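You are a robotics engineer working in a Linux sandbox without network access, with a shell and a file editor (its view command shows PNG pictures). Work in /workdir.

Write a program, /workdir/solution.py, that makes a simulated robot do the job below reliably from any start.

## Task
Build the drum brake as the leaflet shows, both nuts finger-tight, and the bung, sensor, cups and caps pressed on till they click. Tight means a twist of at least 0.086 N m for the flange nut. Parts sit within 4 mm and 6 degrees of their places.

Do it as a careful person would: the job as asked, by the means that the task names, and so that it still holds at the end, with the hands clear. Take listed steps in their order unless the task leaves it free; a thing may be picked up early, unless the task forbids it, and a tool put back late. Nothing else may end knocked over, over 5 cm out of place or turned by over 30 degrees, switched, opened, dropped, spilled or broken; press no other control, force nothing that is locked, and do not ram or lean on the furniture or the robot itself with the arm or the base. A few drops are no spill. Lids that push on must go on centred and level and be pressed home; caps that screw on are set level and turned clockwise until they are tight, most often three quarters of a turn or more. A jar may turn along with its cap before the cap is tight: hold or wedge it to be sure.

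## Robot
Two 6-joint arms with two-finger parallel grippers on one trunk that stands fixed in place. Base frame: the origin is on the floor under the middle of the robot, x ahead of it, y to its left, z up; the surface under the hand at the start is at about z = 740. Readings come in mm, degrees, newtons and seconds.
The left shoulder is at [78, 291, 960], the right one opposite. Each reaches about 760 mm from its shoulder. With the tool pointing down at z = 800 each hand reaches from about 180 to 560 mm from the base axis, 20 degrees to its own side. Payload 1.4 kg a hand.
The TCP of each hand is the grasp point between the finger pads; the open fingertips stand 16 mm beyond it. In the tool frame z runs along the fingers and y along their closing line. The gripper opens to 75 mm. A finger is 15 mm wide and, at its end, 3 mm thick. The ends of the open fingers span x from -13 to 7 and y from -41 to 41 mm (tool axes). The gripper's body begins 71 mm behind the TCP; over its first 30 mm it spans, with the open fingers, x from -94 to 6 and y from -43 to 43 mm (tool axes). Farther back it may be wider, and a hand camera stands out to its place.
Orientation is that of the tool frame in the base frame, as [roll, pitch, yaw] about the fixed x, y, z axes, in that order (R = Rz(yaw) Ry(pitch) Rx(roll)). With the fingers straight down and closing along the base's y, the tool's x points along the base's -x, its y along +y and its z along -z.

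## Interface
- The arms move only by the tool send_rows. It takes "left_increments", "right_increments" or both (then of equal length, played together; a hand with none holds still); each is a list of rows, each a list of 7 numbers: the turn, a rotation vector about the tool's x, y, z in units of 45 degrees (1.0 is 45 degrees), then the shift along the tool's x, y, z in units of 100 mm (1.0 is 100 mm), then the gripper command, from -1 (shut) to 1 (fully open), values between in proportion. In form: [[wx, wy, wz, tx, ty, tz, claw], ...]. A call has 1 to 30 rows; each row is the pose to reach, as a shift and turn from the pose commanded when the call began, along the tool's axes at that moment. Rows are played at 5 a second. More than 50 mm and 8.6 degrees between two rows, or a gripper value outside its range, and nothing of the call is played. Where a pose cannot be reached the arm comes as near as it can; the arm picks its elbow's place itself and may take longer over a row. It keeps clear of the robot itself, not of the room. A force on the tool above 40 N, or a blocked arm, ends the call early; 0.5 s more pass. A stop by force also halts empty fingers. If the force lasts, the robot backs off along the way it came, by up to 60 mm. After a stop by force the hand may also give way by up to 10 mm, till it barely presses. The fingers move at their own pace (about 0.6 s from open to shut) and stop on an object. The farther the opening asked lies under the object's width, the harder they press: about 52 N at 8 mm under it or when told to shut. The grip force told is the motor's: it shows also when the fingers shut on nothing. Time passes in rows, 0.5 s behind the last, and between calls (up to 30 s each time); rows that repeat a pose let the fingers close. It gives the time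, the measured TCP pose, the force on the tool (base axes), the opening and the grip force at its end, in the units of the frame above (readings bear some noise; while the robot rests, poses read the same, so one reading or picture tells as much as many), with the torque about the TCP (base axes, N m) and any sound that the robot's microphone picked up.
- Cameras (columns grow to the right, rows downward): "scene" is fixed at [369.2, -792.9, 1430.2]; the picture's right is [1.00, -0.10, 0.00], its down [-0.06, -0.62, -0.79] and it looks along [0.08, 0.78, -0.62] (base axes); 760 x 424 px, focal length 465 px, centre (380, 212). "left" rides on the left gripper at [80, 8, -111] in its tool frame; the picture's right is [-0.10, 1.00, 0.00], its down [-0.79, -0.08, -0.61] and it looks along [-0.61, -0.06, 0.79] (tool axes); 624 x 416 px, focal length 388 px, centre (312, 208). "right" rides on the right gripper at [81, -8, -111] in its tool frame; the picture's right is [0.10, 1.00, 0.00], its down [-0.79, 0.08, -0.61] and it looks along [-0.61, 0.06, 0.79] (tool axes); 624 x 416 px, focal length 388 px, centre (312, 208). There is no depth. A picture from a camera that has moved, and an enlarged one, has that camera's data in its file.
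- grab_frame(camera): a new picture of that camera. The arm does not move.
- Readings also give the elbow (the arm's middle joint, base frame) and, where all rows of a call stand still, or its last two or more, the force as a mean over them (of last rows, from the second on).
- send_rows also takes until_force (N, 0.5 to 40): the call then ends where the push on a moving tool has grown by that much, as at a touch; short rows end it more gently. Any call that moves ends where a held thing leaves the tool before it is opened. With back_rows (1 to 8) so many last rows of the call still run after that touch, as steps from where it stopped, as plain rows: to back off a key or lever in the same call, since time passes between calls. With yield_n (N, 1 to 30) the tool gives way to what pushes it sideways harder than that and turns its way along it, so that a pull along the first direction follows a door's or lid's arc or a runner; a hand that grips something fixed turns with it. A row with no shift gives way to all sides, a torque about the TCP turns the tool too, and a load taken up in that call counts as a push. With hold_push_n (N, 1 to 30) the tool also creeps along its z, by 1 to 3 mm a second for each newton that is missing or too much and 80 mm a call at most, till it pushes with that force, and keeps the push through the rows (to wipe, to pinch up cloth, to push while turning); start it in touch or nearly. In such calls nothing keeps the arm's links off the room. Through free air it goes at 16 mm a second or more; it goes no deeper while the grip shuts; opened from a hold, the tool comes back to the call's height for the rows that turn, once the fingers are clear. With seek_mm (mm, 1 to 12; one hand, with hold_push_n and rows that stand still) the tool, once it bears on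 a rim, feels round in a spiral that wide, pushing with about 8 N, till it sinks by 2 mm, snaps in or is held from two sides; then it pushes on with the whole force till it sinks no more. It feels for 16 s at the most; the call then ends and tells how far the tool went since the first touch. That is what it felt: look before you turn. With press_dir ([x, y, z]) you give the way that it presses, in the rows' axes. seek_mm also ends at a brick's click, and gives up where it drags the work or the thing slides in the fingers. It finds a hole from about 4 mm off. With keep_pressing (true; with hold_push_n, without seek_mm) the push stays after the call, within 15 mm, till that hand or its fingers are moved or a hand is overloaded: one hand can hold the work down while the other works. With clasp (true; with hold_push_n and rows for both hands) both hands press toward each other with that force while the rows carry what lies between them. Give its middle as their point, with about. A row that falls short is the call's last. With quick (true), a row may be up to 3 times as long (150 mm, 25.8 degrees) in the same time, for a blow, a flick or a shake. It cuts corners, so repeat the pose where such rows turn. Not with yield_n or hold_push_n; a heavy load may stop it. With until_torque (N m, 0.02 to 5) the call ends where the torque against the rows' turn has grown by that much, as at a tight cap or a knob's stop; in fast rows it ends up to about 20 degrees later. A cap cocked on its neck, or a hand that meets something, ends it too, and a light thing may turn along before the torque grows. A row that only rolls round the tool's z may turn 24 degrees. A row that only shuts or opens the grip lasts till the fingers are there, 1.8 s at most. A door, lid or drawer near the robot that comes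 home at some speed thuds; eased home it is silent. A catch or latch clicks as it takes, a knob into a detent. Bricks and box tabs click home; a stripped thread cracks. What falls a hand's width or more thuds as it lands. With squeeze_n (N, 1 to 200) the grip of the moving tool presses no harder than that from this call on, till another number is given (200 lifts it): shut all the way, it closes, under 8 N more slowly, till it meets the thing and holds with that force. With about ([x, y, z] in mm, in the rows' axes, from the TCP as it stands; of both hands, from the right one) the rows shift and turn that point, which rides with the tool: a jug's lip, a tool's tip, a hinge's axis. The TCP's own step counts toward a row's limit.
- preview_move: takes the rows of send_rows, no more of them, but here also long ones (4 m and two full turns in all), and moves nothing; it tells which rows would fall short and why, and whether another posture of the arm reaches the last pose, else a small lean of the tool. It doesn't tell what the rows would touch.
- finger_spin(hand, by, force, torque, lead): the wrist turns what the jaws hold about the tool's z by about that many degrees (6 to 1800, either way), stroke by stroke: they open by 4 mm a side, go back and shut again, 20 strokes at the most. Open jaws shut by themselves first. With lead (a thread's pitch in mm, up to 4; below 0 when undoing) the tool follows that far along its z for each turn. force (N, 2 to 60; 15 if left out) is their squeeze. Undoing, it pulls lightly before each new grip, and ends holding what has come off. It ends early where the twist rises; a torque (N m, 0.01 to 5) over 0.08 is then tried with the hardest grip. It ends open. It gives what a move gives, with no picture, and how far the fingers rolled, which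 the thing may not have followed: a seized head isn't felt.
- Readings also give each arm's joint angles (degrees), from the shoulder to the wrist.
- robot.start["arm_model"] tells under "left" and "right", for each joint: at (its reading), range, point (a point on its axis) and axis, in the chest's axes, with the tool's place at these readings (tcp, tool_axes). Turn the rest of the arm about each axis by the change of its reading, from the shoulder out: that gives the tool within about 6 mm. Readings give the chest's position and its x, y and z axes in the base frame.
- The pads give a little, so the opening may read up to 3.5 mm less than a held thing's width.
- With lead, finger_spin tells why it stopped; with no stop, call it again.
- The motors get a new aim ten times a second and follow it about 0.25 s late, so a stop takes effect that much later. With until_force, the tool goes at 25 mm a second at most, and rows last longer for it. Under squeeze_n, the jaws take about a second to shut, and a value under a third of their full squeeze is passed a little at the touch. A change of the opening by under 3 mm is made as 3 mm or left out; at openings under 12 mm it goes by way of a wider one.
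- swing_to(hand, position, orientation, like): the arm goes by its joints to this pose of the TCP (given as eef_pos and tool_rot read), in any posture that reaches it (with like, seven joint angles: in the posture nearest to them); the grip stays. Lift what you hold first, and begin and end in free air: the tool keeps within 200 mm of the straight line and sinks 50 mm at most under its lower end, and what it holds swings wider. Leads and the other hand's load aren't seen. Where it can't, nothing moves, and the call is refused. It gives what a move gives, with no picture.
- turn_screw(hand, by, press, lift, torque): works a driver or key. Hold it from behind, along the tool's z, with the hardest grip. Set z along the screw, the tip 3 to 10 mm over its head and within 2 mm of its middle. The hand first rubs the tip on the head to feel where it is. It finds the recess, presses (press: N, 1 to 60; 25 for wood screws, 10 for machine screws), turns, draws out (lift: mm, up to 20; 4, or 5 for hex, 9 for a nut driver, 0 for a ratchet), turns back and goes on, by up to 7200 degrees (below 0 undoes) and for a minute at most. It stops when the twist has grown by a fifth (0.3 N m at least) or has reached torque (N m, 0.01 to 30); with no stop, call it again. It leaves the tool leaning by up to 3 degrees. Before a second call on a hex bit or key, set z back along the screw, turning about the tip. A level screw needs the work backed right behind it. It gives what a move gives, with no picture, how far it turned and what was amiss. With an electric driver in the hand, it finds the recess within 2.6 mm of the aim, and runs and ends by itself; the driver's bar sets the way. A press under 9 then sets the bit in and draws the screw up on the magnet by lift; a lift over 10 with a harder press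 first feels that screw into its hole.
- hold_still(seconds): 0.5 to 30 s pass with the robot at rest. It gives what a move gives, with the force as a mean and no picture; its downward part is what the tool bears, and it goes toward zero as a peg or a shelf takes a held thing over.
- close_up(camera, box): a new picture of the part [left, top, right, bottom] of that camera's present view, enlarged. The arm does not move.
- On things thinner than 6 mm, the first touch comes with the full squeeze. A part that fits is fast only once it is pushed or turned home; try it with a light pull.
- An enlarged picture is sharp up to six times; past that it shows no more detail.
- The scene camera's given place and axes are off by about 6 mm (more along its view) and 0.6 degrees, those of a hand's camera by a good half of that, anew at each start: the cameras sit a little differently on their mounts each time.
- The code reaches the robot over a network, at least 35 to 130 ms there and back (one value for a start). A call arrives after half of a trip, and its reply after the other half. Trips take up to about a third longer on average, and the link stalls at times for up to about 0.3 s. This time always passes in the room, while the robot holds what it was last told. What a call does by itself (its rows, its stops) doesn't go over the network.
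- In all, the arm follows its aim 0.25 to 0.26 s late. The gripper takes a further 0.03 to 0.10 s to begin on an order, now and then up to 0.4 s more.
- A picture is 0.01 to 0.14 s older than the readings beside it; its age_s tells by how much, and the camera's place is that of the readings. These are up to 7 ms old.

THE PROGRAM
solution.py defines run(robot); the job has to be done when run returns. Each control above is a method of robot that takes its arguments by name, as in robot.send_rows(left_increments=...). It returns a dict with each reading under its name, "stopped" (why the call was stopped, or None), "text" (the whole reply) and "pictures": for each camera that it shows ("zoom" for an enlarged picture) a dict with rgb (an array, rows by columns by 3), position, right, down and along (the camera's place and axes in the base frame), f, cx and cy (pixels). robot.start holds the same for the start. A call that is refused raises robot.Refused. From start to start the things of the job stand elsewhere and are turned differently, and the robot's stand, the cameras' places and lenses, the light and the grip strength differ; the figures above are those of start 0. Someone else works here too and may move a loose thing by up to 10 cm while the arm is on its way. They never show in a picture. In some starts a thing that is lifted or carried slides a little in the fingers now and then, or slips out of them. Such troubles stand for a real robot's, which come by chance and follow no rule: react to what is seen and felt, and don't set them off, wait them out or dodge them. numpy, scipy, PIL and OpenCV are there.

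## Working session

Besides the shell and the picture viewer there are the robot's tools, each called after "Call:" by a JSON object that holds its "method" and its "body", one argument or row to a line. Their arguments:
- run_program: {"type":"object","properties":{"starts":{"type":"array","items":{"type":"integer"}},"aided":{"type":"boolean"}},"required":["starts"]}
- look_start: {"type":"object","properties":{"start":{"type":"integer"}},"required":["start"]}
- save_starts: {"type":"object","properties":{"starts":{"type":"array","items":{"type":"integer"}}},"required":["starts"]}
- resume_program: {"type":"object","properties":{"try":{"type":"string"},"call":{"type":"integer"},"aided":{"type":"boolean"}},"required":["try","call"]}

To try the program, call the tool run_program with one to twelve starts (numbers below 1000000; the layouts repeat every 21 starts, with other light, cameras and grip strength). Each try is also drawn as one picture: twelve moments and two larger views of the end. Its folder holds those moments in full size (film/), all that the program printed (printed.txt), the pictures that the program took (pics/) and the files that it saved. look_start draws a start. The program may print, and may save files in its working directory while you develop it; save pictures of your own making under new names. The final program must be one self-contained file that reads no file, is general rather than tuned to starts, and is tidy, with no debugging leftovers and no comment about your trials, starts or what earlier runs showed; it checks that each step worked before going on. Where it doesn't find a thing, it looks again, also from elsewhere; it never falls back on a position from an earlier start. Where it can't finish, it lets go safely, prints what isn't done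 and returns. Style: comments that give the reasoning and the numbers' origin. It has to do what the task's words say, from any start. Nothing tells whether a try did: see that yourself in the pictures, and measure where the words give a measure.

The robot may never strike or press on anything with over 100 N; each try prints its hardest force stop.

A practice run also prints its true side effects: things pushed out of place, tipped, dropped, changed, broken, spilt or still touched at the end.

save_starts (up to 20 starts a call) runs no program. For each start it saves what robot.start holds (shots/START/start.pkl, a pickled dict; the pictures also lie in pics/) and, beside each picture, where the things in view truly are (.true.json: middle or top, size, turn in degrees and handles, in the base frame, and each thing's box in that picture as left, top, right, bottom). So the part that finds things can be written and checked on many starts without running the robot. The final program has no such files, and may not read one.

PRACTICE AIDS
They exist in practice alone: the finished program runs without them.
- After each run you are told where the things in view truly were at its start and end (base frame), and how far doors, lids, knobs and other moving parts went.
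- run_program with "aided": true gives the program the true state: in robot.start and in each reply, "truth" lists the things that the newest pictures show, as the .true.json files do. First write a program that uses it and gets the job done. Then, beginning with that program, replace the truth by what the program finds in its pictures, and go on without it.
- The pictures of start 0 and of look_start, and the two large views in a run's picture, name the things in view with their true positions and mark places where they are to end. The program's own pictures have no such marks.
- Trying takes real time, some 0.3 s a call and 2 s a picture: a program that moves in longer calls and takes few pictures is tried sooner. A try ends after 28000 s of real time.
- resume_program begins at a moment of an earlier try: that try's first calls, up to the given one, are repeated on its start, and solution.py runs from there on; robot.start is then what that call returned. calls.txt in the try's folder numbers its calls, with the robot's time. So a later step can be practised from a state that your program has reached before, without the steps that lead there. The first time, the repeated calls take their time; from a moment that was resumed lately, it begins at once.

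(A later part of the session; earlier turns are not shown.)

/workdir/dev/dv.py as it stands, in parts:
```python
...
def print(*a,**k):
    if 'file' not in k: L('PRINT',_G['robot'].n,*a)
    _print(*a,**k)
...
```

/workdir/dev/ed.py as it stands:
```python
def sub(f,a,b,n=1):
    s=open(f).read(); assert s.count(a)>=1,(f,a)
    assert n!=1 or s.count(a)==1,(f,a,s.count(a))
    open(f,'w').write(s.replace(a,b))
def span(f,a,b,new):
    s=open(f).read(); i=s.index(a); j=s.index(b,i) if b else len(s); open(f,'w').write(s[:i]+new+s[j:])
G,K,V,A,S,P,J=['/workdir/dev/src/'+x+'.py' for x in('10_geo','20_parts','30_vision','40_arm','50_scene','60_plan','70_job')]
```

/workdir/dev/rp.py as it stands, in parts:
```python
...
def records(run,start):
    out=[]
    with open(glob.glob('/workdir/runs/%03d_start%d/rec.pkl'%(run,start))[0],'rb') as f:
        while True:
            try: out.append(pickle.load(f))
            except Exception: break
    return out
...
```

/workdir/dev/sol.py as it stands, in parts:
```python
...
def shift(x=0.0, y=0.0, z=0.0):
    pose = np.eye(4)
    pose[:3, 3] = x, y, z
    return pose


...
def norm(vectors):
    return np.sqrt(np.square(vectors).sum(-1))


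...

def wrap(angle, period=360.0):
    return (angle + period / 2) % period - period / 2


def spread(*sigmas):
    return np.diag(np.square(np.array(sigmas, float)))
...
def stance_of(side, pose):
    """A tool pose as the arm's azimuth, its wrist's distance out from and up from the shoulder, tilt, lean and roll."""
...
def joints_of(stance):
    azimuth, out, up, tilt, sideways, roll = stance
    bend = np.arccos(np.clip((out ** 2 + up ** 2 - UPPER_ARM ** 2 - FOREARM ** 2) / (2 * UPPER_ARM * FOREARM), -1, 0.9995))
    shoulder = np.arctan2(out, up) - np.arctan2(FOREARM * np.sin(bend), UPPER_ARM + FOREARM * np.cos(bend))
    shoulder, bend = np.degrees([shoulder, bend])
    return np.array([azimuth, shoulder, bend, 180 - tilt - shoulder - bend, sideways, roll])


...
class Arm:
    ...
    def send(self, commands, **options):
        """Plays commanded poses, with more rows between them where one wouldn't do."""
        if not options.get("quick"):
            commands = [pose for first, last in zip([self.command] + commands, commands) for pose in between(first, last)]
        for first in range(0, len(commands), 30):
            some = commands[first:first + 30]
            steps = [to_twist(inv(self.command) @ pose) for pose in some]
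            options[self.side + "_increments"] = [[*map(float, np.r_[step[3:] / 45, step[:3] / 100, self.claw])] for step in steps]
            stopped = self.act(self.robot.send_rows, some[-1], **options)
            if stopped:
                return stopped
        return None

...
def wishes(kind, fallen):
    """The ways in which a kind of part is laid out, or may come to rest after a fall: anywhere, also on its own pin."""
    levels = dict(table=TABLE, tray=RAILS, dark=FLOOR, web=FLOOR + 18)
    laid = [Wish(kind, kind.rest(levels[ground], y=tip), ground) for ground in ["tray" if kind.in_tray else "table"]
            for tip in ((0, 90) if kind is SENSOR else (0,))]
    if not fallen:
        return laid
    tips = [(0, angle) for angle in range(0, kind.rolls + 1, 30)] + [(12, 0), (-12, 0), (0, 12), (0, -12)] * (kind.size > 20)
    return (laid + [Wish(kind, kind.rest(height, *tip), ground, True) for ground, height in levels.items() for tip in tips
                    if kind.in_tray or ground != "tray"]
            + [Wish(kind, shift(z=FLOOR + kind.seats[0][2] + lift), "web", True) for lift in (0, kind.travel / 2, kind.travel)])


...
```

```bash
cd /workdir/dev; cat src/70_job.py
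```

```text
# ---------------------------------------------------------------- the job

ATTEMPTS = 14        # at one step; a part that has fallen on its head needs five of them
DOWN = 3.2           # a seated part may seem this high; one that is caught on a pin or rim is 6 mm high or more
ON_THREAD = 9.0      # a nut that stands on its stud's thread is 6.5 mm high
PITCH = 1.25         # of the M8 studs
LAST_ROLL = -108.0   # where a stroke on a nut ends, just short of the wrist's limit
TIGHT = 0.22         # N m: the task's 0.086, the wrist's friction of up to 0.07, and some to spare


def spin_pose(arm, nut, tilt, roll):
    """The tool's pose on a nut at this place, with the fingertips well above its flange."""
    x, y, _ = nut[:3, 3] - AXES[arm.side]
    return (shift(*nut[:3, 3] + 9 * UP) @ turn(z=np.degrees(np.arctan2(y, x))) @ turn(y=-tilt) @ turn(z=roll)
            @ turn(y=180) @ shift(z=-14))


def strokes_for(arms, stud):
    """The arm, its tilt and its strokes' span for a nut on this stud.

    Strokes by a multiple of 60 degrees meet the flats again. The wrist stands 44 mm beside the tool's axis, so that long
    ones take more reach. The pads put up with a lean of a few degrees."""
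    for tilt, span, arm in product(range(16), (180, 120, 60), arms):
        if (tilt <= 2 or span == 60) and all(arm.strain(spin_pose(arm, stud, tilt, LAST_ROLL + roll)) < np.inf
                                             for roll in range(0, span + 1, 15)):
            return arm, tilt, span
    raise Mishap("its stud is out of reach")


class Job:
    """Moves the parts and builds the brake."""

    def __init__(self, robot):
        self.scene = Scene(robot)
        self.finder = Finder(self.scene)
        self.plan = None   # the latest one

    # ------------------------------------------------------------ taking and leaving

    def go(self, arm, goal):
        self.scene.use(arm)
        if not arm.travel(goal):
            self.scene.failures.append(goal)
            raise Mishap("the hand didn't get there")

    def pick(self, thing, plan):
        """Takes a part and lifts it, unless it lies so far from where it was believed that the plan no longer holds."""
        scene, arm, grasp, self.plan = self.scene, plan.arm, plan.grasp, plan

        def goal(lift, out=1):
            return shift(*plan.way_in * out + lift * UP) @ thing.pose @ plan.first @ grasp.tool

        def give_up(reason):
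            if thing.holder:
                thing.pose, thing.holder, arm.load = thing.place @ inv(plan.first), None, None
            scene.failures.append(goal(0, 0))
            arm.open_to(plan.openings[0])
            for lift in (3, above):
                arm.glide(goal(lift), 10)
            self.finder.lose(thing, True)
            raise Mishap(reason)

        arm.set_width(plan.openings[0])
        above = thing.corners[:, 2].max() + 6 - apply(goal(0), FINGER_SIDE)[:, 2].min()
        self.go(arm, goal(above + 12) @ shift(z=-22))   # back along the tool, so that a tilted camera has it in view
        if scene.look(arm, [thing], thing.corners, NUDGED) < SEEN:
            self.finder.mirages.append((thing.kind, thing.middle))
            self.finder.lose(thing, False)
            raise Mishap("it isn't where it was seen")
        if norm(thing.corners - apply(plan.start, thing.kind.shape.corners)).max() > 12:
            return False
        arm.glide(goal(above))
        scene.look(arm, [thing], thing.corners)
        arm.settle(goal(above), 3, 4)
        for out in (1, 0) if plan.way_in.any() else (0,):
            if arm.glide(arm.steady(goal(0.5, out), 1), 5, until_force=TOUCH) and arm.short_of(goal(0, out)) > 3.5:
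                give_up("something is in the fingers' way")
        arm.settle(goal(0, 0), 2, 0.9)
        arm.open_to(0)
        if not -4.5 < arm.width - grasp.grip.width < 2:
            give_up("the fingers didn't get hold of it")
        # The fingers have pushed it into line; along them it is where it was seen.
        point, start, plan.start = grasp.grip.point, arm.tool, thing.pose
        held = apply(inv(start) @ thing.pose @ plan.first, point) * (1, 0, 1)
        thing.restart(shift(*held - apply(inv(grasp.tool), point)) @ inv(grasp.tool), 1, 0.3, 1, 0.7, 1, 0.7)
        thing.holder, arm.load, arm.gripped = arm, thing, arm.width
        for lift, step in ((2, 10), (40, 20)) if plan.way_out.any() else ((40, 20),):
            raised = shift(*plan.way_out + lift * UP) @ start
            if arm.glide(raised, step, until_force=PULL) and arm.short_of(raised) > 12:
                give_up("it is stuck")
        scene.look(arm, [thing], thing.corners, SLID)
        return True

    def release(self, thing, plan, fall):
        arm, place = plan.arm, thing.place
        self.scene.belief.tie(thing.rows, thing.slope(), spread(0.5, 0.5, 0.7, 1, 1, 0.5))
        thing.pose, thing.holder, arm.load = shift(z=-fall) @ place @ inv(plan.last), None, None
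        thing.belief.tie(thing.rows, thing.belief.widen(thing.rows, carry(plan.last)), np.zeros((6, 6)))
        arm.open_to(plan.openings[1])
        arm.glide(shift(z=45) @ arm.tool, 15)

    def set_down(self, thing, plan):
        """Stands a held part on the table. The touch tells the height better than the arm does."""
        scene, arm = self.scene, plan.arm

        def goal(lift):
            return shift(z=lift) @ plan.goal @ plan.last @ inv(thing.pose)

        self.go(arm, goal(20))
        scene.look(arm, [scene.plate, thing], None, SLID)
        arm.glide(goal(6), 8)
        arm.glide(arm.steady(goal(-10), 1), 4, until_force=6)
        self.release(thing, plan, 0)
        thing.restart(levelled(thing.pose, plan.goal), 3, 3, 0.3, 0.2, 0.2, 3)
        scene.look(arm, [thing], thing.corners)

    # ------------------------------------------------------------ fitting

    def carriers(self, kind, seat):
        """The seated parts whose pins it goes onto, each with its pin's place in the plate's frame."""
        return [(thing, np.array([x, y, seat[2] + kind.travel])) for carrier, x, y in kind.pegs
                for thing in self.scene.things if thing.kind is carrier and norm(np.subtract((x, y), seat[:2])) < kind.size]

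    def seat_of(self, kind, seat):
        """Where a part belongs: as in the leaflet, but following the pins that it goes onto."""
        plate, pose = self.scene.plate.pose, shift(*seat)
        pins = [(pin, apply(inv(plate) @ thing.pose, pin - thing.seat)) for thing, pin in self.carriers(kind, seat)]
        if pins:
            drawn, found = (np.array(points) * (1, 1, 0) for points in zip(*pins))
            lines = [complex(*(points[-1] - points[0])[:2]) for points in (drawn, found)]
            yaw = np.angle(lines[1] * lines[0].conjugate(), deg=True)
            pose = shift(*found.mean(0)) @ turn(z=yaw) @ shift(*-drawn.mean(0)) @ pose
        return plate @ pose

    def sits(self, thing, seat, height):
        """Whether all of a part is within the task's 4 mm of its seat, and no higher than this. A small one's axis tells."""
        kind, off = thing.kind, inv(self.seat_of(thing.kind, seat)) @ thing.pose
        points = kind.shape.corners if kind.size > 20 else np.outer((0, 2), kind.middle)
        misses = [apply(off @ turned, points) - points for turned in kind.turns(360)]
        return any(norm(miss[:, :2]).max() < 4 and np.abs(miss[:, 2]).max() < height for miss in misses)

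    def push_home(self, thing):
        """Presses on a part's top with the shut fingers. Tells whether it clicked."""
        scene, arm = self.scene, self.scene.arm
        rot = shift(*-arm.tool[:3, 3]) @ arm.tool
        tip = min(apply(rot, FINGER_SIDE), key=lambda point: point[2])

        def goal(lift):
            return shift(*apply(thing.pose, (0, 0, 2 * thing.kind.middle[2])) - tip + lift * UP) @ rot

        arm.open_to(18 if thing.kind is CUP else 0)   # a cup's rim is pressed on both sides of the pin
        arm.glide(goal(8))
        scene.look(arm, [scene.plate, thing], thing.corners)
        arm.glide(goal(-2), 3)
        clicked = arm.press()
        arm.glide(goal(30), 15)
        return clicked

    def screw_home(self, thing, seat):
        """Spins a nut that stands on its stud down, stroke by stroke, till it is tight on its seat."""
        scene, trim = self.scene, np.zeros(3)
        arm, tilt, span = strokes_for(scene.arms, self.seat_of(NUT, seat))

        def height():
            return (thing.pose - self.seat_of(NUT, seat))[2, 3]

        def goal(roll, lift=0.0):
            return spin_pose(arm, shift(z=max(height(), 0) + lift) @ self.seat_of(NUT, seat), tilt, roll)

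        def rolled():
            return stance_of(arm.side, arm.tool @ inv(arm.bend))[5]

        def roll_to(last, step, **options):
            rolls = np.linspace(rolled(), last, int(np.ceil(abs(last - rolled()) / step)) + 1)[1:]
            return arm.send([shift(*trim) @ pose_of(arm.side, arm.stance_for(goal(roll))) for roll in (*rolls, last)],
                            quick=step > ROW_TURN, **options)

        def resists():
            """A stop may come from the joints' friction, so the twist is read at rest. It grows by 0.02 N m a degree."""
            for _ in range(4):
                if rolled() > LAST_ROLL - 2:
                    arm.send([arm.command @ turn(z=4)] * 3)
                if arm.twist > TIGHT:
                    return True
            return False

        first = LAST_ROLL + span
        arm.set_width(23)
        self.go(arm, goal(first, 20))
        scene.look(arm, [scene.plate, thing], thing.corners)
        arm.glide(goal(first), 5, until_force=TOUCH)
        trim += (arm.command - arm.reading)[:3, 3]
        for stroke in range(1, 10 * 360 // span):   # it takes six turns
            trim += np.clip(0.5 * (goal(first) - arm.tool)[:3, 3], -1.5, 1.5)
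            arm.open_to(0)
            near = height() < 1 + PITCH * span / 360
            tight = near and stroke > 1 and arm.twist > TIGHT / 2 and resists()
            for _ in range(12):
                if tight or rolled() < LAST_ROLL + 10 or not roll_to(LAST_ROLL, 7 if near else 15, until_torque=0.13):
                    break
                tight = resists()
            arm.open_to(23)
            turned = first - rolled()
            thing.pose = shift(z=-min(PITCH * turned / 360, max(height(), 0))) @ thing.pose @ turn(z=-turned)
            thing.doubt(0.05, 0.05, 0.2, 0.05, 0.05, 10)
            if not tight:
                roll_to(first, 15)
            if near or tight or stroke * span % 360 == 0:
                scene.look(arm, [scene.plate, thing], thing.corners)
            if tight:
                break
        arm.glide(shift(z=30) @ arm.tool, 10)
        thing.fast = tight and height() < 2.5
        if not thing.fast and height() < 4:   # too far down the thread to be taken off
            raise Mishap("it isn't tight yet")

    def put(self, thing, plan, seat):
        """Lowers a held part onto its seat by eye, presses it home if it is to click, and lets it go."""
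        scene, arm, kind = self.scene, plan.arm, thing.kind
        carriers = list(dict.fromkeys(thing for thing, _ in self.carriers(kind, seat)))

        def goal(lift):
            tool = shift(z=lift) @ self.seat_of(kind, seat) @ plan.last @ inv(thing.pose)
            return arm.steady(tool, np.degrees(0.4 / kind.size), thing.pose[:3, 3])

        def look():
            points = np.r_[thing.corners, apply(self.seat_of(kind, seat) @ plan.last, kind.shape.corners)]
            return scene.look(arm, [scene.plate, *carriers, thing], points, SLID)

        def height():
            return (thing.place - self.seat_of(kind, seat))[2, 3]

        def aside():
            return norm((thing.place - self.seat_of(kind, seat))[:2, 3])

        def has_room():
            width, last = plan.grasp.grip.width, goal(kind.drop)
            return (arm.strain(last, 8, 5) < np.inf
                    and clearance(last, Site(scene, thing, plan.goal, True).points, width, width + 2) > -1)

        for carrier in carriers:   # they have some play
            carrier.doubt(0.3, 0.3, 0.05, 0.05, 0.05, 0.3)
        self.go(arm, goal(kind.travel + 16))
        arm.sounds = ""
        scene.look(arm, [scene.plate, *carriers, thing], None, SLID)
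        for attempt in range(6):
            arm.glide(goal(kind.travel + 4), 8)
            if look() < 0.3 or not has_room():
                raise Mishap("it has slid too far in the fingers")
            arm.wriggle(goal(kind.travel - 5), 1 + 0.3 * attempt, 9)
            look()
            if height() < kind.travel - 2 or kind.clicks and aside() < 0.9:
                break
            arm.glide(goal(kind.travel + 14), 8)
        else:
            scene.failures.append(goal(kind.drop))
            raise Mishap("it doesn't go onto its seat")
        if not kind.clicks or height() > 6:
            arm.glide(goal(kind.drop + 2), 6, until_force=12)
            for _ in range(4):
                arm.wriggle(goal(kind.drop - 2), 0.8, 6, 0.5, thing.middle)
                look()
                if aside() < 1.5 and (kind.clicks or height() < kind.drop + 3):
                    break
        thing.fast = kind.clicks and arm.press(28)
        arm.ease()
        look()
        self.release(thing, plan, 0 if kind.fastens and not thing.fast else height())
        seen = scene.look(arm, [scene.plate, thing], thing.corners, SLID) > 0.55
        if seen and kind.clicks and not thing.fast and self.sits(thing, seat, kind.travel):
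            thing.fast = self.push_home(thing)
        if not (thing.fast or seen and self.sits(thing, seat, ON_THREAD if kind.screws else DOWN) or self.finder.confirm(thing)):
            self.finder.lose(thing, True)
            raise Mishap("it didn't stay on its seat")

    # ------------------------------------------------------------ step by step

    def loose(self, kind):
        return [thing for thing in self.scene.things if thing.kind is kind and not thing.seat]

    def empty_hand(self):
        """Puts down what is still held after a mishap, or takes note that it has fallen."""
        for thing in [thing for thing in self.scene.things if thing.holder]:
            if thing.holder.load:
                self.set_down(thing, plan_retreat(self.scene, thing, self.plan))
            else:
                self.finder.lose(thing, True)

    def advance(self, kind, seat):
        """Makes the next move that brings a part of this kind nearer to this seat. Tells whether there was any."""
        scene, goal = self.scene, shift(z=kind.drop) @ self.seat_of(kind, seat)
        plans = [(plan_step(scene, thing, goal), thing) for thing in self.loose(kind)]
        # What has fallen on the plate may be in the way, so it goes first.
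        plan, thing = min([one for one in plans if one[0]], default=(None, None),
                          key=lambda one: (not scene.on_plate(one[1].middle), one[0].cost))
        if not plan and plans:
            plan, thing = plan_way_out(scene, plans[0][1])
        if plan and self.pick(thing, plan):
            if plan.goal is goal:
                self.put(thing, plan, seat)
            else:
                self.set_down(thing, plan)
        return bool(plan)

    def fit(self, kind, seat):
        """Brings a part of this kind to this seat, whatever happens on the way. Tells whether it worked."""
        for _ in range(ATTEMPTS):
            try:
                self.empty_hand()
                if not self.loose(kind) and kind not in self.finder.clues:
                    self.finder.look_for(kind)
                for lost in list(self.finder.clues):
                    self.finder.look_for(lost)
                for thing in self.loose(kind):
                    if kind.screws and self.sits(thing, seat, ON_THREAD):
                        self.screw_home(thing, seat)
                    if thing.fast if kind.fastens else self.sits(thing, seat, DOWN):
                        thing.seat = seat
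                        return True
                if not self.advance(kind, seat):
                    break
            except Mishap as mishap:
                print(f"{kind.name}: {mishap}")
        return False

    def open_steps(self):
        done = [(thing.kind, thing.seat) for thing in self.scene.things]
        return [(kind, seat) for kind in STEPS for seat in kind.seats if (kind, seat) not in done]

    def build(self):
        """Takes the steps in their order, as far as they work."""
        self.finder.find_plate()
        self.finder.survey()
        for kind, seat in self.open_steps():
            if not self.fit(kind, seat):
                raise Mishap(f"the {kind.name} couldn't be fitted")

    def withdraw(self):
        """Leaves the hands empty and clear of the work."""
        arm = self.scene.arm
        with suppress(Mishap):
            self.empty_hand()
        with suppress(Mishap):
            if arm.load:
                arm.load = None
                arm.open_to(arm.width + 10)
            self.scene.park(arm)


def run(robot):
    job = Job(robot)
    try:
        job.build()
    except Mishap as mishap:
        print(f"Stopped: {mishap}.")
    finally:
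        job.withdraw()
    left = [kind.name for kind, _ in job.open_steps()]
    print(f"Not fitted: {', '.join(left)}." if left else "The brake is built.")
```

```bash
cd /workdir/dev; cat dv.py rec.py lg.py ov.py rp.py replay.py build.py
```

```text
# ---- dev tail: logging, overlays, checkpoints
import os as _os, io as _io, sys as _sys
np.set_printoptions(suppress=True,precision=1,linewidth=220,floatmode='fixed')
_log=open('log.txt','w')
def L(*a): print(*a,file=_log,flush=True)
_KINDS={k.name:k for k in STEPS+[TRAY,PLATE,DISH]}
class _P(_pk.Pickler):
    def persistent_id(s,o):
        if isinstance(o,Kind): return 'K'+o.name
        if isinstance(o,Rec): return 'R'
        if isinstance(o,type) and globals().get(o.__name__) is o and o.__module__==__name__: return 'C'+o.__name__
class _U(_pk.Unpickler):
    def persistent_load(s,i): return _G['robot'] if i=='R' else globals()[i[1:]] if i[0]=='C' else _KINDS[i[1:]]
_G={}
def ckpt(job,step):
    for a in job.scene.arms: a.lens.layers={}
    with open('ck_%03d.pkl'%_G['robot'].n,'wb') as f: _P(f).dump((job,step))
    L('#### ckpt call',_G['robot'].n,'step',step,'t',_G['robot'].t,'cpu %.0f'%_time.process_time(),'rss',_rss())
def _rss():
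    import resource; return resource.getrusage(0).ru_maxrss//1000
def _wrap(cls,name,after=None,before=None):
    f=getattr(cls,name)
    def g(s,*a,**k):
        b=before(s,*a,**k) if before else None
        r=f(s,*a,**k)
        if after: after(s,r,b,*a,**k)
        return r
    setattr(cls,name,g)
def _meas(s,q,b,arm,pic,thing,*a,**k):
    d=to_twist(inv(b[0])@inv(arm.camera)@thing.place); d[:3]=thing.place[:3,:3]@d[:3]
    L('    see',thing.kind.name[:10],'q%.2f'%q,*(('moved',d) if np.abs(d).max()>.7 else ()))
    if not hasattr(pic,'img'): pic.img=(255*(pic.rgb/255.)**.7).astype(np.uint8); pic.num=_G['robot'].n
    if q:
        for x,y in np.round(Edges(pic,thing.kind.shape,inv(arm.camera)@thing.place,b[1],350).pixels).astype(int): pic.img[y,x]=(0,255,255) if thing.kind is PLATE else (255,0,255)
    cv2.imwrite('o_%04d.jpg'%pic.num,pic.img[...,::-1],[1,92])
_wrap(Scene,'measure',_meas,lambda s,arm,pic,thing,*a,**k:(inv(arm.camera)@thing.place,s.around(arm,thing.middle,thing.kind.size,thing)))
def _sent(s,r,b,control,aim=None,**k):
    t=_G['robot'].last['text']
    extra=[l for l in t.split('\n') if not l.startswith(('left_','right_','left joints','right joints','chest','time_s','truth','stop')) and l.strip()]
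    k={x:y for x,y in k.items() if x!='press_dir' and 'incre' not in x}
    _G['last']='f%s w%.1f'%(s.force,s.width)+(' STOP '+str(r)[:110] if r else '')+(' '+str(k) if k else '')+(' TEXT '+' | '.join(extra)[:400] if extra else '')
    if not _G.get('in'): L(_G['robot'].n,' send',s.side[0],s.tool[:3,3],'r%.0f tw%.2f'%(s.joints[5],s.twist),_G['last'])
_wrap(Arm,'act',_sent)
def _in(s,*a,**k): _G['in']=1; return s.tool
def _went(name):
    def after(s,r,b,goal,*a,**k):
        _G['in']=0; L(_G['robot'].n,'',name,s.side[0],'by',goal[:3,3]-b[:3,3],'miss',s.tool[:3,3]-goal[:3,3],'%.1f'%norm(to_twist(inv(goal)@s.tool)[3:]),_G['last'])
    return after
for _n in ('glide','travel','wriggle'): _wrap(Arm,_n,_went(_n),_in)
def _looked(s,r,b,arm,things,*a,**k):
    j=_G.get('job'); t=things[-1]
    if j and _G.get('seat') and t.kind is _G['seat'][0] and s.plate in things:
        p=inv(j.seat_of(*_G['seat']))@t.place
        p=min((p@x for x in t.kind.turns(1)),key=lambda p:abs(heading(p))); L('      OFF',to_twist(p))
_wrap(Scene,'look',_looked)
_pm=plan_step
def plan_step(scene,thing,last):
    p=_pm(scene,thing,last); first=thing.pose
    L('plan',thing.kind.name,first[:3,3],'%.0f %.0f'%(heading(first),lean(first)),'NONE' if not p else '%s cost %.1f lean %.0f w%.0f in %.0f out %.0f'%(p.arm.side,p.cost,180-lean(p.grasp.tool),p.grasp.grip.width,norm(p.way_in),norm(p.way_out)),'' if not p else (stance_of(p.arm.side,first@p.first@p.grasp.tool)[3:],stance_of(p.arm.side,p.goal@p.last@p.grasp.tool)[3:]),p and p.openings,'RELAY %s'%p.goal[:2,3] if p and p.goal is not last else '')
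    return p
_print=print
def print(*a,**k):
    if 'file' not in k: L('PRINT',_G['robot'].n,*a)
    _print(*a,**k)
def _took(s,t,b,one): L('FOUND',t.kind.name,t.middle,'%.0f %.0f'%(heading(t.pose),lean(t.pose)),'score %.2f'%one.score,'rough'*one.rough)
_wrap(Finder,'take',_took)
_wrap(Finder,'confirm',lambda s,r,b,t:L('CONFIRM',t.kind.name,r,t.middle,'%.0f %.0f'%(heading(t.pose),lean(t.pose))))
_wrap(Finder,'look_for',lambda s,r,b,k:L('LOOKED for',k.name,r,'calls',_G['robot'].n-b[0],'cpu %.0f'%(_time.process_time()-b[1])),lambda s,k:(_G['robot'].n,_time.process_time()))
_wrap(Job,'push_home',lambda s,r,b,t:L('PUSH_HOME',r))
_ALL=[(k,s) for k in STEPS for s in k.seats]
class _Done(BaseException): pass
def _fitting(job,kind,seat):
    i=_ALL.index((kind,seat)); ckpt(job,i); _G['job']=job; _G['seat']=kind,seat; _G['step']=i
    if i>=LAST: raise _Done
    L('=====',i,kind.name)
def _fitted(job,ok,b,kind,seat):
    L('=====',ok,[to_twist(inv(job.scene.plate.pose@shift(*x.seat))@x.pose) for x in job.scene.things if x.seat==seat and x.kind is kind])
_wrap(Job,'fit',_fitted,_fitting)
_run=run
def run(robot):
    global Job
    robot=_G['robot']=Rec(robot)
    if RESUME:
        job,first=_U(open(RESUME,'rb')).load(); robot.n=int(RESUME.split('_')[-1][:-4])
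        Finder.find_plate=Finder.survey=lambda s:None
        Job.__new__=lambda *a:job; Job.__init__=lambda *a:None
    try: _run(robot)
    except _Done: pass
    except Exception:
        import traceback; L(traceback.format_exc()); print(traceback.format_exc()[-700:])
    L('#### end call',robot.n,'t',robot.t,'cpu %.0f'%_time.process_time(),'rss',_rss())
import pickle as _pk, time as _time
class Rec:
    """dev only: records every reply"""
    def __init__(s,robot):
        s.robot=robot; s.start=robot.start; s.Refused=robot.Refused; s.n=0; s.t=0; s.f=open('rec.pkl','wb'); s.put('start',{},robot.start)
    def put(s,name,kw,r):
        r=dict(r)
        if r.get('pictures'): r['pictures']={k:dict(p,rgb=cv2.imencode('.png',p['rgb'])[1].tobytes()) for k,p in r['pictures'].items()}
        _pk.dump((name,kw,r),s.f); s.f.flush()
    def __getattr__(s,name):
        def call(**kw):
            r=getattr(s.robot,name)(**kw); s.n+=1; s.last=r; s.t=r.get("time_s",s.t); s.put(name,kw,r); return r
        return call
"""lg.py RUN START [from_step [to_step]] [-v]: condensed log"""
import sys,glob,re
v='-v' in sys.argv; a=[x for x in sys.argv[1:] if x!='-v']
d=glob.glob('/workdir/runs/%03d_start%s'%(int(a[0]),a[1]))[0]
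lo=int(a[2]) if len(a)>2 else -1; hi=int(a[3]) if len(a)>3 else (lo if len(a)>2 else 99); step=-1
for l in open(d+'/log.txt'):
    m=re.match(r'===== (\d+) ',l)
    if m: step=int(m[1])
    if not lo<=step<=hi: continue
    l=re.sub(r' +',' ',l.rstrip()).replace('[ ','[')
    l=re.sub(r'STOP stopped in (row \d+) \(\w+ hand\): (the force on the tool|the) ',r'STOP \1 ',l); l=re.sub(r'; the commanded pose.*?(?= \{|$)','',l)
    if v or re.search(r'=====|plan|PRINT|FOUND|CONFIRM|LOOKED|PUSH|DROP|TEXT|STOP|Error|OFF|wriggle',l): print(l[:260 if 'TEXT' in l else 170])
import sys,glob,cv2,u
d=glob.glob('/workdir/runs/%03d_start%s'%(int(sys.argv[1]),sys.argv[2]))[0]
ims=[cv2.imread(d+'/o_%04d.jpg'%int(n))[...,::-1] for n in sys.argv[3:]]
u.mont(ims,'a',2 if len(ims)<=4 else 3,1 if len(ims)<=4 else .75,sys.argv[3:])
"""replay helpers"""
from sol import *
import pickle,glob,u,time
np.set_printoptions(suppress=True,precision=2,linewidth=200)
def records(run,start):
    out=[]
    with open(glob.glob('/workdir/runs/%03d_start%d/rec.pkl'%(run,start))[0],'rb') as f:
        while True:
            try: out.append(pickle.load(f))
            except Exception: break
    return out
def dec(r):
    r=dict(r)
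    if r.get('pictures'): r['pictures']={k:dict(p,rgb=cv2.imdecode(np.frombuffer(p['rgb'],np.uint8),1)) for k,p in r['pictures'].items()}
    return r
def draw(pic,shape,pose,others=None,img=None,col=(255,0,255),scale=1,gamma=.7,most=400):
    if img is None:
        img=(255*(pic.rgb/255.)**gamma).astype(np.uint8)
        if scale!=1: img=cv2.resize(img,None,fx=scale,fy=scale,interpolation=cv2.INTER_CUBIC)
    e=Edges(pic,shape,pose,others,most)
    for x,y in np.round((e.pixels+.5)*scale-.5).astype(int): img[y,x]=col
    return img
K={k.name:k for k in STEPS+[TRAY,PLATE]}
def measures(run,start,kind=None):
    R=records(run,start)
    for m in pickle.load(open('/tmp/meas_%d_%d.pkl'%(run,start),'rb')):
        if kind and m['kind']!=kind: continue
        m['pic']=Picture(next(iter(dec(R[m['i']][2])['pictures'].values())),m['white'])
        m['hand']=hand_shape(round(m['width'],1)).at(inv(m['mount']))
        m['around']=m['hand']+sum(K[n].shape.plain().at(p) for n,p in m['others'] if norm(p[:3,3]-m['pose'][:3,3])<170) if m['others'] and any(norm(p[:3,3]-m['pose'][:3,3])<170 for n,p in m['others']) else m['hand']
        yield m
"""replay.py RUN START: re-executes a run's own solution on its recorded replies; saves every measure to /tmp/meas_RUN_START.pkl"""
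import sys,os,glob,pickle,types,tempfile,numpy as np
from rp import records,dec
run,start=int(sys.argv[1]),int(sys.argv[2]); R=records(run,start); d=glob.glob('/workdir/runs/%03d_start%d'%(run,start))[0]
os.chdir(tempfile.mkdtemp())
class Done(BaseException): pass
class Rb:
    start=dec(R[0][2]); i=0
    class Refused(Exception): pass
    def __getattr__(s,name):
        def call(**k):
            s.i+=1
            if s.i>=len(R): raise Done
            assert R[s.i][0]==name,(s.i,name,R[s.i][0]); return dec(R[s.i][2])
        return call
m=types.ModuleType('solution'); sys.modules['solution']=m
exec(compile(open(d+'/solution.py').read(),'s','exec'),m.__dict__)
out=[]; rb=Rb(); f=m.Scene.measure
def g(s,arm,pic,thing,*a,**k):
    before=m.inv(arm.camera)@thing.place; slope=thing.slope()-m.carry(m.inv(thing.place)@arm.tool)@arm.slope(); cov=slope@s.belief.cov@slope.T
    q=f(s,arm,pic,thing,*a,**k)
    out.append(dict(n=m._G['robot'].n,i=rb.i,kind=thing.kind.name,before=before,cov=cov,pose=m.inv(arm.camera)@thing.place,camera=arm.camera,white=arm.white,mount=arm.mount,width=arm.width,q=q,held=bool(thing.holder),
       others=[(t.kind.name,m.inv(arm.camera)@t.place) for t in s.things if t is not thing]))
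    return q
m.Scene.measure=g
try: m.run(rb)
except Done: pass
pickle.dump(out,open('/tmp/meas_%d_%d.pkl'%(run,start),'wb')); print(len(out),'measures')
"""build.py [tail.py]  -> solution.py (src/*.py + optional dev tail)"""
import glob,sys
text=''.join(open(f).read() for f in sorted(glob.glob('/workdir/dev/src/*.py')))
open('/workdir/dev/sol.py','w').write(text)
if len(sys.argv)>1:
    if sys.argv[1]!='final':
        for t in sys.argv[1:]: text+='\n\n'+open('/workdir/dev/'+t).read()
    open('/workdir/solution.py','w').write(text)
print(len(text.split('\n')),'lines')
```

```bash
cd /workdir/dev; cp -r src src_bak32; python3 - <<'E'
from ed import *
sub(S,"""    tips = [(0, angle) for angle in range(0, kind.rolls + 1, 30)] + [(12, 0), (-12, 0), (0, 12), (0, -12)] * (kind.size > 20)
""","""    tips = [(0, angle) for angle in range(0, kind.rolls + 1, 30)]
    if kind.size > 20:
        tips += [(12, 0), (-12, 0), (0, 12), (0, -12)]
""")
sub(G,'''def wrap(angle, period=360.0):
    return (angle + period / 2) % period - period / 2


''','')
sub(A,'''        for first in range(0, len(commands), 30):
            some''','''        # The motors swing past their aim for half a second after a brisk step, and the readings with them.
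        before, last = (joints_of(stance_of(self.side, pose)) for pose in ([self.command] + commands)[-2:])
        commands = commands + commands[-1:] * int(np.digitize(np.abs(last - before).max(), (0.01, 0.7, 1.5)))
        for first in range(0, len(commands), 30):
            some''')
E
grep -n "wrap(" src/* | head; python3 lg.py 31 4 9 10 -v | cut -c1-200 | head -120
```

```text
===== 9 hold-down spring
plan hold-down spring [398.2 -287.7 739.2] 0 0 right cost 2.9 lean 0 w17 in 0 out 0 (array([-0.0, -0.0, -1.8]), array([-0.0, -0.0, -0.0])) (36.6, 36.6) RELAY [360.0 0.0]
plan hold-down spring [498.6 -259.1 739.2] 0 0 right cost 2.9 lean 0 w17 in 0 out 0 (array([-0.0, -0.0, -4.7]), array([-0.0, -0.0, -0.0])) (36.6, 36.6) RELAY [360.0 0.0]
539 travel l by [-167.1 343.1 87.2] miss [-5.9 -3.0 -0.5] 0.7 f[1.7 0.3 0.4] w23.0
540 travel r by [108.2 88.9 -120.3] miss [2.6 -4.6 3.3] 0.6 f[-0.4 -0.7 0.7] w36.2
 see hold-down q0.70 moved [-0.8 -1.3 -0.1 0.1 -0.2 -0.1]
542 glide r by [-3.6 3.2 -37.3] miss [-0.5 -0.5 -0.7] 0.5 f[0.1 -0.1 1.2] w36.2
 see hold-down q0.75 moved [0.6 0.8 0.0 0.0 -0.4 -0.3]
544 glide r by [0.8 1.3 -14.0] miss [0.0 -0.5 -0.7] 0.3 f[-0.3 0.0 0.5] w36.2 {'until_force': 9.0}
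545 send r [397.9 -289.3 761.0] r-0 tw-0.01 f[-0.7 0.2 0.6] w15.4
546 glide r by [0.0 0.0 40.0] miss [-0.4 -0.0 -1.7] 0.1 f[0.1 -0.4 -0.4] w15.4 {'until_force': 20.0}
 see hold-down q0.77 moved [0.4 0.2 -0.1 0.3 -2.2 -0.0]
548 travel r by [-35.9 290.8 -18.2] miss [2.9 -2.5 2.2] 0.9 f[1.2 0.2 1.1] w15.4
 see backing pl q0.41 moved [0.6 -2.3 -0.7 -0.3 -0.0 -0.2]
 see hold-down q0.73
 OFF [-173.9 -122.6 -24.6 0.5 -0.4 -0.0]
550 glide r by [-2.5 0.9 -16.7] miss [2.8 -0.3 0.1] 0.3 f[-1.4 -1.1 1.2] w15.4
551 glide r by [-2.8 0.3 -16.1] miss [1.4 -0.6 12.5] 0.1 f[-0.7 -0.5 0.8] w15.4 STOP row 4 changed by as much as was asked {'until_force': 6}
552 send r [362.6 0.5 763.0] r2 tw-0.04 f[1.5 1.1 -0.2] w36.5
553 glide r by [0.0 0.0 45.0] miss [0.5 0.3 -3.5] 0.2 f[-0.2 -0.5 -1.2] w36.5
 see hold-down q0.70
plan hold-down spring [361.3 0.0 739.2] -1 0 left cost 1.4 lean 16 w17 in 0 out 0 (array([16.0, -0.2, -0.7]), array([5.8, -15.0, -68.3])) (36.6, 24.6)
plan hold-down spring [498.6 -259.1 739.2] 0 0 right cost 2.9 lean 0 w17 in 0 out 0 (array([-0.0, -0.0, -4.7]), array([-0.0, -0.0, -6.2])) (36.6, 36.6) RELAY [380.0 -60.0
555 travel r by [-73.2 -375.7 125.8] miss [1.3 0.7 -0.5] 0.4 f[0.5 0.1 -0.1] w36.5
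556 travel l by [70.6 -365.2 -118.7] miss [0.7 0.5 1.2] 1.2 f[-1.4 1.5 1.5] w37.0
 see hold-down q0.73 moved [2.3 -3.1 0.8 -0.5 -0.4 -0.4]
558 glide l by [5.4 -7.3 -33.6] miss [0.6 1.0 -1.2] 0.4 f[-2.6 2.4 0.7] w37.0
 see hold-down q0.72
560 glide l by [-1.1 -1.0 -13.6] miss [0.7 -0.0 0.2] 0.2 f[-0.1 -0.6 0.0] w37.0 {'until_force': 9.0}
561 send l [359.2 1.9 762.9] r-5 tw0.01 f[0.3 0.2 1.2] w15.4
562 glide l by [0.0 0.0 40.0] miss [-0.4 -0.4 -3.1] 0.2 f[1.6 0.5 0.0] w15.4 {'until_force': 20.0}
 see hold-down q0.74 moved [0.9 -1.0 -0.6 -0.5 -0.2 -0.0]
564 travel l by [174.2 129.3 49.6] miss [-1.8 0.7 1.3] 1.1 f[-0.5 -0.1 -0.4] w15.4
 see backing pl q0.71 moved [-1.9 -0.0 -1.8 0.1 0.3 -0.1]
 see hold-down q0.78
 OFF [-0.3 0.6 41.8 0.1 -0.7 0.2]
566 glide l by [0.3 -0.7 -14.8] miss [-1.9 0.9 0.0] 0.4 f[-0.8 1.0 1.5] w15.4
 see backing pl q0.75 moved [0.5 1.8 -1.0 0.1 0.1 0.2]
 see hold-down q0.72
 OFF [-2.4 -1.2 27.5 0.2 -0.4 -0.0]
568 wriggle l by [2.3 1.2 -9.5] miss [-1.3 -1.0 -1.8] 0.4 f[1.4 -1.8 0.4] w15.4
 see backing pl q0.79 moved [-0.3 -0.3 0.8 -0.1 -0.0 -0.0]
 see hold-down q0.71
 OFF [-1.2 -0.8 15.6 0.4 -0.2 -0.4]
570 glide l by [1.1 0.8 -11.6] miss [0.8 -0.1 0.6] 0.2 f[2.2 0.1 0.3] w15.4 {'until_force': 12}
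571 wriggle l by [-0.8 0.1 -4.6] miss [0.4 0.1 0.6] 0.3 f[-2.1 0.4 0.0] w15.4
 see backing pl q0.75 moved [-0.1 1.1 -0.2 0.1 0.0 0.0]
 see hold-down q0.76 moved [0.0 1.3 1.0 -1.2 -6.3 -0.9]
 OFF [0.5 0.3 1.8 -5.9 0.9 -0.5]
 see backing pl q0.73
 see hold-down q0.78
 OFF [0.4 0.3 1.9 -6.0 1.1 -0.3]
574 send l [532.8 130.4 811.1] r-72 tw-0.06 f[0.8 0.0 0.6] w24.6
575 glide l by [0.0 0.0 45.0] miss [1.6 -0.7 -2.9] 0.1 f[-3.6 0.8 -0.5] w24.6
 see backing pl q0.71
 see hold-down q0.72 moved [-0.0 0.0 -0.3 -0.8 -0.7 0.1]
 OFF [0.4 0.4 -0.2 -6.9 0.4 -0.1]
===== True [array([0.4, 0.4, -0.2, -6.9, 0.4, -0.1])]
#### ckpt call 576 step 10 t 859.4 cpu 100 rss 283
===== 10 hold-down spring
plan hold-down spring [498.6 -259.1 739.2] 0 0 right cost 5.2 lean 24 w17 in 0 out 0 (array([23.9, -2.3, -5.2]), array([10.5, 21.6, 63.3])) (36.6, 24.6)
578 travel l by [-244.8 245.1 76.6] miss [-5.9 -4.7 -0.9] 0.6 f[-0.2 -1.1 -0.1] w24.6
579 travel r by [193.8 115.7 -119.8] miss [0.7 -1.4 2.4] 0.7 f[0.5 -0.1 1.0] w36.5
 see hold-down q0.70 moved [-4.9 1.2 -0.4 -0.1 0.0 0.6]
581 glide r by [3.3 2.7 -34.9] miss [0.2 -2.0 0.2] 0.4 f[-0.4 0.5 0.9] w36.5
 see hold-down q0.64 moved [0.6 0.5 -0.9 -0.1 0.1 0.2]
583 glide r by [0.5 2.5 -15.8] miss [-0.2 1.7 -0.3] 0.2 f[0.3 -0.1 1.2] w36.5 {'until_force': 9.0}
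584 send r [490.9 -255.3 762.1] r-4 tw0.03 f[-1.0 -1.7 0.6] w15.7
585 glide r by [0.0 0.0 40.0] miss [0.4 0.4 -2.6] 0.2 f[-0.9 -0.4 -1.2] w15.7 {'until_force': 20.0}
 see hold-down q0.65 moved [2.0 0.2 -0.1 -0.4 0.1 0.0]
588 travel r by [46.9 217.2 49.0] miss [-6.9 -4.8 0.3] 0.5 f[-3.1 -1.9 0.2] w15.7
 see backing pl q0.58 moved [3.0 0.2 2.2 0.6 0.1 -0.3]
 see hold-down q0.74
 OFF [-9.7 -4.2 37.6 -1.1 -0.2 0.0]
590 glide r by [9.5 4.4 -10.7] miss [-5.3 -3.6 -1.9] 0.8 f[2.6 0.3 0.0] w15.7
 see backing pl q0.32
 see hold-down q0.68
 OFF [-5.8 -3.3 24.9 -1.2 0.3 0.2]
592 wriggle r by [5.7 3.4 -6.9] miss [-1.0 -0.7 4.2] 1.2 f[-1.4 -0.6 6.1] w15.7
 see backing pl q0.53 moved [2.9 1.6 -0.5 0.3 -0.6 0.5]
 see hold-down q0.69
 OFF [-3.7 -1.4 23.0 -0.9 -0.2 -0.3]
594 glide r by [3.6 1.5 14.0] miss [-4.9 -1.8 -6.1] 0.2 f[-1.7 -1.6 -0.9] w15.7
595 glide r by [4.9 1.8 -3.9] miss [-4.3 -1.8 2.0] 0.1 f[0.5 0.7 0.4] w15.7
 see backing pl q0.54 moved [0.1 1.1 0.2 0.3 -0.1 0.1]
 see hold-down q0.70
 OFF [-4.7 -2.5 29.1 -1.1 -0.1 -0.3]
597 wriggle r by [4.6 2.6 -11.1] miss [-4.4 -2.4 -2.0] 0.5 f[0.1 -0.3 1.6] w15.7
 see backing pl q0.56 moved [1.1 6.4 0.9 1.0 -0.3 0.2]
 see hold-down q0.67
 OFF [-6.2 -8.1 16.5 -2.3 0.6 -0.4]
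599 glide r by [5.7 7.2 -12.8] miss [-8.3 -5.9 10.5] 2.1 f[-3.7 -2.4 3.1] w15.7 STOP row 3 changed by as much as was asked {'until_force': 12}
600 wriggle r by [8.9 6.5 -14.4] miss [-7.0 -5.9 12.7] 0.3 f[-0.7 -3.5 22.5] w15.7
 see backing pl q0.62 moved [-1.5 -0.3 -2.4 -0.0 0.5 -0.2]
 see hold-down q0.67
 OFF [-5.7 -5.4 14.8 -1.5 0.8 0.4]
602 wriggle r by [5.5 5.5 -14.9] miss [-11.6 -7.5 12.5] 2.0 f[2.2 0.1 -1.4] w15.7 STOP row 5 passed its limit at 46 N (the readings are from after the
 see backing pl q0.62 moved [-1.7 0.4 -6.8 -0.1 0.5 0.1]
 see hold-down q0.69
 OFF [-11.3 -8.0 18.9 -2.5 1.9 0.3]
604 wriggle r by [10.4 7.2 -19.3] miss [-3.6 -1.2 19.5] 1.1 f[-2.8 -2.5 15.7] w15.7
 see backing pl q0.51 moved [1.6 4.0 6.2 0.8 -0.5 0.2]
 see hold-down q0.70
 OFF [-5.5 -4.4 14.4 -0.6 1.3 -0.1]
606 wriggle r by [5.4 4.5 -14.4] miss [-5.9 -5.2 12.9] 0.5 f[-4.1 -6.6 26.0] w15.7
 see backing pl q0.70 moved [-0.4 0.6 -0.9 0.0 0.2 -0.0]
 see hold-down q0.62
 OFF [-5.9 -5.7 13.7 -1.0 1.4 -0.3]
608 send r [536.5 -41.8 831.1] r64 tw0.00 f[-4.0 -6.3 19.0] w15.7
609 send r [545.2 -36.5 844.3] r64 tw-0.02 f[-3.3 -6.0 28.1] w15.9 STOP out of reach TEXT right hand out of reach, approached as far as the arm can: row 2 (row 2: the arm can't take that pose from thi
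610 send r [532.0 -42.5 835.6] r64 tw0.03 f[-3.5 -3.8 6.7] w15.7 STOP out of reach TEXT right hand out of reach, approached as far as the arm can: row 1 (row 1: the arm can't take that pose from this 
611 send r [529.4 -43.6 833.6] r64 tw-0.01 f[-3.0 -4.8 1.8] w15.7 STOP out of reach TEXT right hand out of reach, approached as far as the arm can: row 2 (row 2: the arm can't take that pose from this
 see backing pl q0.30
 see hold-down q0.68 moved [0.0 -0.3 0.0 -0.8 6.6 0.4]
 OFF [-10.1 -5.0 22.8 -7.7 1.0 -0.3]
613 send r [548.1 -29.1 832.4] r65 tw-0.02 f[0.3 0.8 -1.0] w24.6
614 glide r by [0.0 0.0 45.0] miss [-14.5 -7.3 -7.3] 0.4 f[2.8 0.8 -0.1] w24.6
 see backing pl q0.63 moved [-9.0 -4.3 -8.4 -0.5 1.9 0.0]
 see hold-down q0.52 moved [27.3 7.2 -2.4 10.9 18.2 3.5]
 OFF [17.3 1.6 5.9 3.0 19.2 -0.2]
```

```bash
cd /workdir/dev; python3 build.py; cat > t.py <<'E'
from rp import *
R=records(31,4)
for i in range(586,616):
    n,k,r=R[i]
    if n!='send_rows': continue
    p=shift(*r['right_eef_pos']); p[:3,:3]=Rotation.from_euler('xyz',r['right_tool_rot'],degrees=True).as_matrix()
    s=stance_of('right',p)
    print(i,np.array(r['right_joint angles']),'stretch %.1f'%norm(s[1:3]),s[1:3],len(k['right_increments']))
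E
python3 t.py; python3 lg.py 31 4 10 12 | cut -c1-220 | tail -50
```

```text
2008 lines
587 [ 25.6  67.9   0.   28.9  75.3  69.2 -64.4] stretch 511.6 [494.9  129.77] 30
588 [ 25.6  68.    0.   29.5  74.8  69.2 -64.3] stretch 511.8 [495.71 127.13] 1
590 [ 25.2  74.3   0.   19.9  79.2  69.2 -64.7] stretch 515.6 [502.88 114.04] 2
592 [ 25.5  73.8   0.   21.3  76.8  69.1 -64.6] stretch 515.4 [503.19 111.53] 9
594 [ 25.4  74.    0.   19.1  79.1  69.1 -64.6] stretch 515.9 [501.93 119.25] 2
595 [ 25.3  74.5   0.   18.5  79.2  69.1 -64.7] stretch 515.9 [502.41 117.39] 1
597 [ 25.3  74.9   0.   20.7  77.3  69.2 -64.6] stretch 515.5 [504.85 104.45] 9
599 [ 25.   73.6   0.   23.2  76.2  68.2 -64.6] stretch 514.8 [503.99 104.99] 3
600 [ 25.2  75.9   0.   19.6  77.9  68.5 -64.3] stretch 515.7 [505.77 100.45] 6
602 [ 25.4  75.6   0.   20.3  78.9  69.  -63.2] stretch 515.6 [505.65 100.62] 6
604 [ 24.7  75.5   0.   20.4  77.1  67.1 -64.2] stretch 515.7 [505.7  101.27] 6
606 [ 24.9  77.2   0.   17.5  79.   67.5 -63.9] stretch 516.1 [506.63  98.66] 6
608 [ 25.   76.6   0.   15.3  80.   67.7 -63.9] stretch 516.5 [503.78 113.74] 4
609 [ 25.   76.    0.   13.7  79.2  67.6 -63.9] stretch 516.7 [501.16 125.6 ] 3
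610 [ 25.   77.2   0.   14.9  81.8  67.8 -63.9] stretch 516.2 [504.53 109.19] 4
611 [ 25.1  77.6   0.   14.5  82.6  68.1 -64.1] stretch 516.6 [505.23 107.54] 3
613 [ 25.3  78.2   0.   14.2  77.   67.  -65.2] stretch 516.5 [505.96 103.89] 1
614 [ 25.3  63.2   0.   33.4  71.4  67.  -65.4] stretch 509.0 [486.28 150.49] 4
 OFF [-10.1 -5.0 22.8 -7.7 1.0 -0.3]
 OFF [17.3 1.6 5.9 3.0 19.2 -0.2]
 OFF [17.8 7.5 2.8 -2.6 16.5 0.4]
 OFF [20.2 7.2 0.5 -8.0 11.0 0.4]
CONFIRM hold-down spring True [559.1 -22.3 793.6] 3 14
plan hold-down spring [557.8 -23.3 786.8] 3 14 right cost 8.1 lean 44 w17 in 0 out 0 (array([29.8, -9.8, -8.1]), array([44.0, -0.0, -0.0])) (24.6, 36.6) RELAY [360.0 0.0]
 OFF [-150.0 49.8 -35.6 3.8 -5.7 -0.2]
634 glide r by [-2.3 -1.6 -12.4] miss [3.7 3.3 13.0] 0.8 f[1.2 0.8 -0.1] w15.4 STOP row 3 changed by as much as was asked {'until_force': 6}
plan hold-down spring [364.0 4.3 739.2] 1 0 right cost 6.0 lean 28 w17 in 0 out 0 (array([28.1, 0.6, 1.1]), array([11.8, 25.5, 63.9])) (36.6, 24.6)
 OFF [-1.3 -2.8 44.3 -0.4 -0.7 0.4]
 OFF [-7.1 -5.2 24.2 -1.8 0.8 -0.3]
651 wriggle r by [6.9 5.4 -6.2] miss [3.3 3.0 -1.5] 1.7 f[1.8 0.3 -0.1] w15.4
 OFF [3.8 3.4 16.5 -0.6 -0.5 -0.3]
653 glide r by [-3.7 -3.5 -12.5] miss [15.9 11.7 15.8] 5.2 f[-4.3 -2.5 0.5] w15.4 STOP row 3 changed by as much as was asked {'until_force': 12}
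654 wriggle r by [-15.7 -12.0 -19.8] miss [4.2 2.0 4.4] 1.1 f[-0.7 -0.5 3.1] w15.4
 OFF [-2.3 -0.6 -1.7 -2.5 1.2 -0.2]
656 wriggle r by [1.9 -0.3 1.5] miss [-1.4 1.4 -0.1] 0.7 f[0.3 0.4 4.5] w15.4
 OFF [-2.4 0.2 -1.7 -0.2 0.4 0.3]
658 wriggle r by [2.4 -0.1 1.7] miss [-0.0 0.9 3.3] 0.2 f[-3.0 -1.0 5.0] w15.4
 OFF [-2.0 0.4 -1.7 -0.6 0.6 0.5]
660 wriggle r by [2.0 -0.3 1.7] miss [1.2 1.1 0.8] 0.6 f[0.6 -0.6 6.9] w15.4
 OFF [-0.1 -0.3 -1.4 -1.1 0.4 -0.3]
 OFF [-1.4 -1.3 -1.2 -1.4 0.8 -0.4]
 OFF [-1.4 -2.4 -0.9 -1.6 0.8 0.2]
===== True [array([-1.4, -2.4, -0.9, -1.6, 0.9, 1.2])]
===== 11 spring cup
plan spring cup [433.1 -193.8 740.0] -0 0 right cost 2.8 lean 0 w21 in 0 out 0 (array([-0.0, -0.0, -0.9]), array([-0.0, -0.0, -0.0])) (41.2, 41.2) RELAY [360.0 0.0]
plan spring cup [570.9 -306.3 740.0] 0 0 right cost 2.9 lean 16 w21 in 0 out 0 (array([16.0, 0.2, 0.7]), array([16.0, -0.0, -0.0])) (41.2, 41.2) RELAY [360.0 0.0]
 OFF [-178.1 -123.6 -40.6 -0.1 -0.0 0.0]
683 glide r by [1.4 0.8 -16.0] miss [-0.9 -0.4 12.6] 0.1 f[-0.7 -0.6 1.3] w20.8 STOP row 4 changed by as much as was asked {'until_force': 6}
plan spring cup [359.0 -0.0 740.0] 1 0 left cost 1.2 lean 16 w21 in 0 out 0 (array([16.0, 0.3, 0.8]), array([9.5, -13.0, -52.7])) (41.2, 29.2)
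plan spring cup [570.9 -306.3 740.0] 0 0 right cost 2.9 lean 16 w21 in 0 out 0 (array([16.0, 0.2, 0.7]), array([15.9, -1.8, -6.1])) (41.2, 41.2) RELAY [360.0 -80.0]
 OFF [0.8 -3.1 26.8 -0.6 -0.7 -0.0]
 OFF [-2.4 -0.1 13.5 -0.4 -0.1 -0.3]
703 wriggle l by [2.4 0.1 -9.6] miss [-0.4 -0.6 -0.2] 0.2 f[0.6 -0.3 0.8] w20.8
 OFF [-0.3 -0.3 3.9 -0.5 -0.2 -0.2]
706 send l [530.9 130.8 816.1] r-56 tw0.08 f[0.5 -0.6 13.6] w20.8 TEXT heard: snap
 OFF [0.2 -0.9 -0.3 -0.8 -0.3 -0.3]
 OFF [0.0 -0.5 0.1 -0.3 0.0 -0.3]
===== True [array([0.0, -0.5, 0.1, -0.3, 0.0, 0.7])]
===== 12 spring cup
plan spring cup [570.9 -306.3 740.0] 0 0 right cost 3.4 lean 20 w21 in 0 out 0 (array([1.0, 20.0, -92.9]), array([6.1, 19.0, -108.5])) (41.2, 41.2)
 OFF [-1.4 1.8 25.3 0.7 -0.3 -0.3]
 OFF [2.1 -1.0 11.7 0.3 0.2 0.4]
729 wriggle r by [-2.2 0.9 -7.7] miss [0.0 -0.7 0.4] 0.3 f[0.9 0.3 0.7] w20.8
 OFF [0.2 -0.5 4.1 0.5 -0.0 0.3]
733 send r [536.3 -32.3 817.1] r-107 tw0.04 f[-1.6 -6.5 15.5] w20.8 TEXT heard: snap
 OFF [0.3 -0.0 -0.6 1.0 0.0 0.4]
 OFF [0.6 0.1 0.3 0.3 -0.1 0.4]
===== True [array([0.6, 0.1, 0.3, 0.3, -0.1, 0.4])]
```

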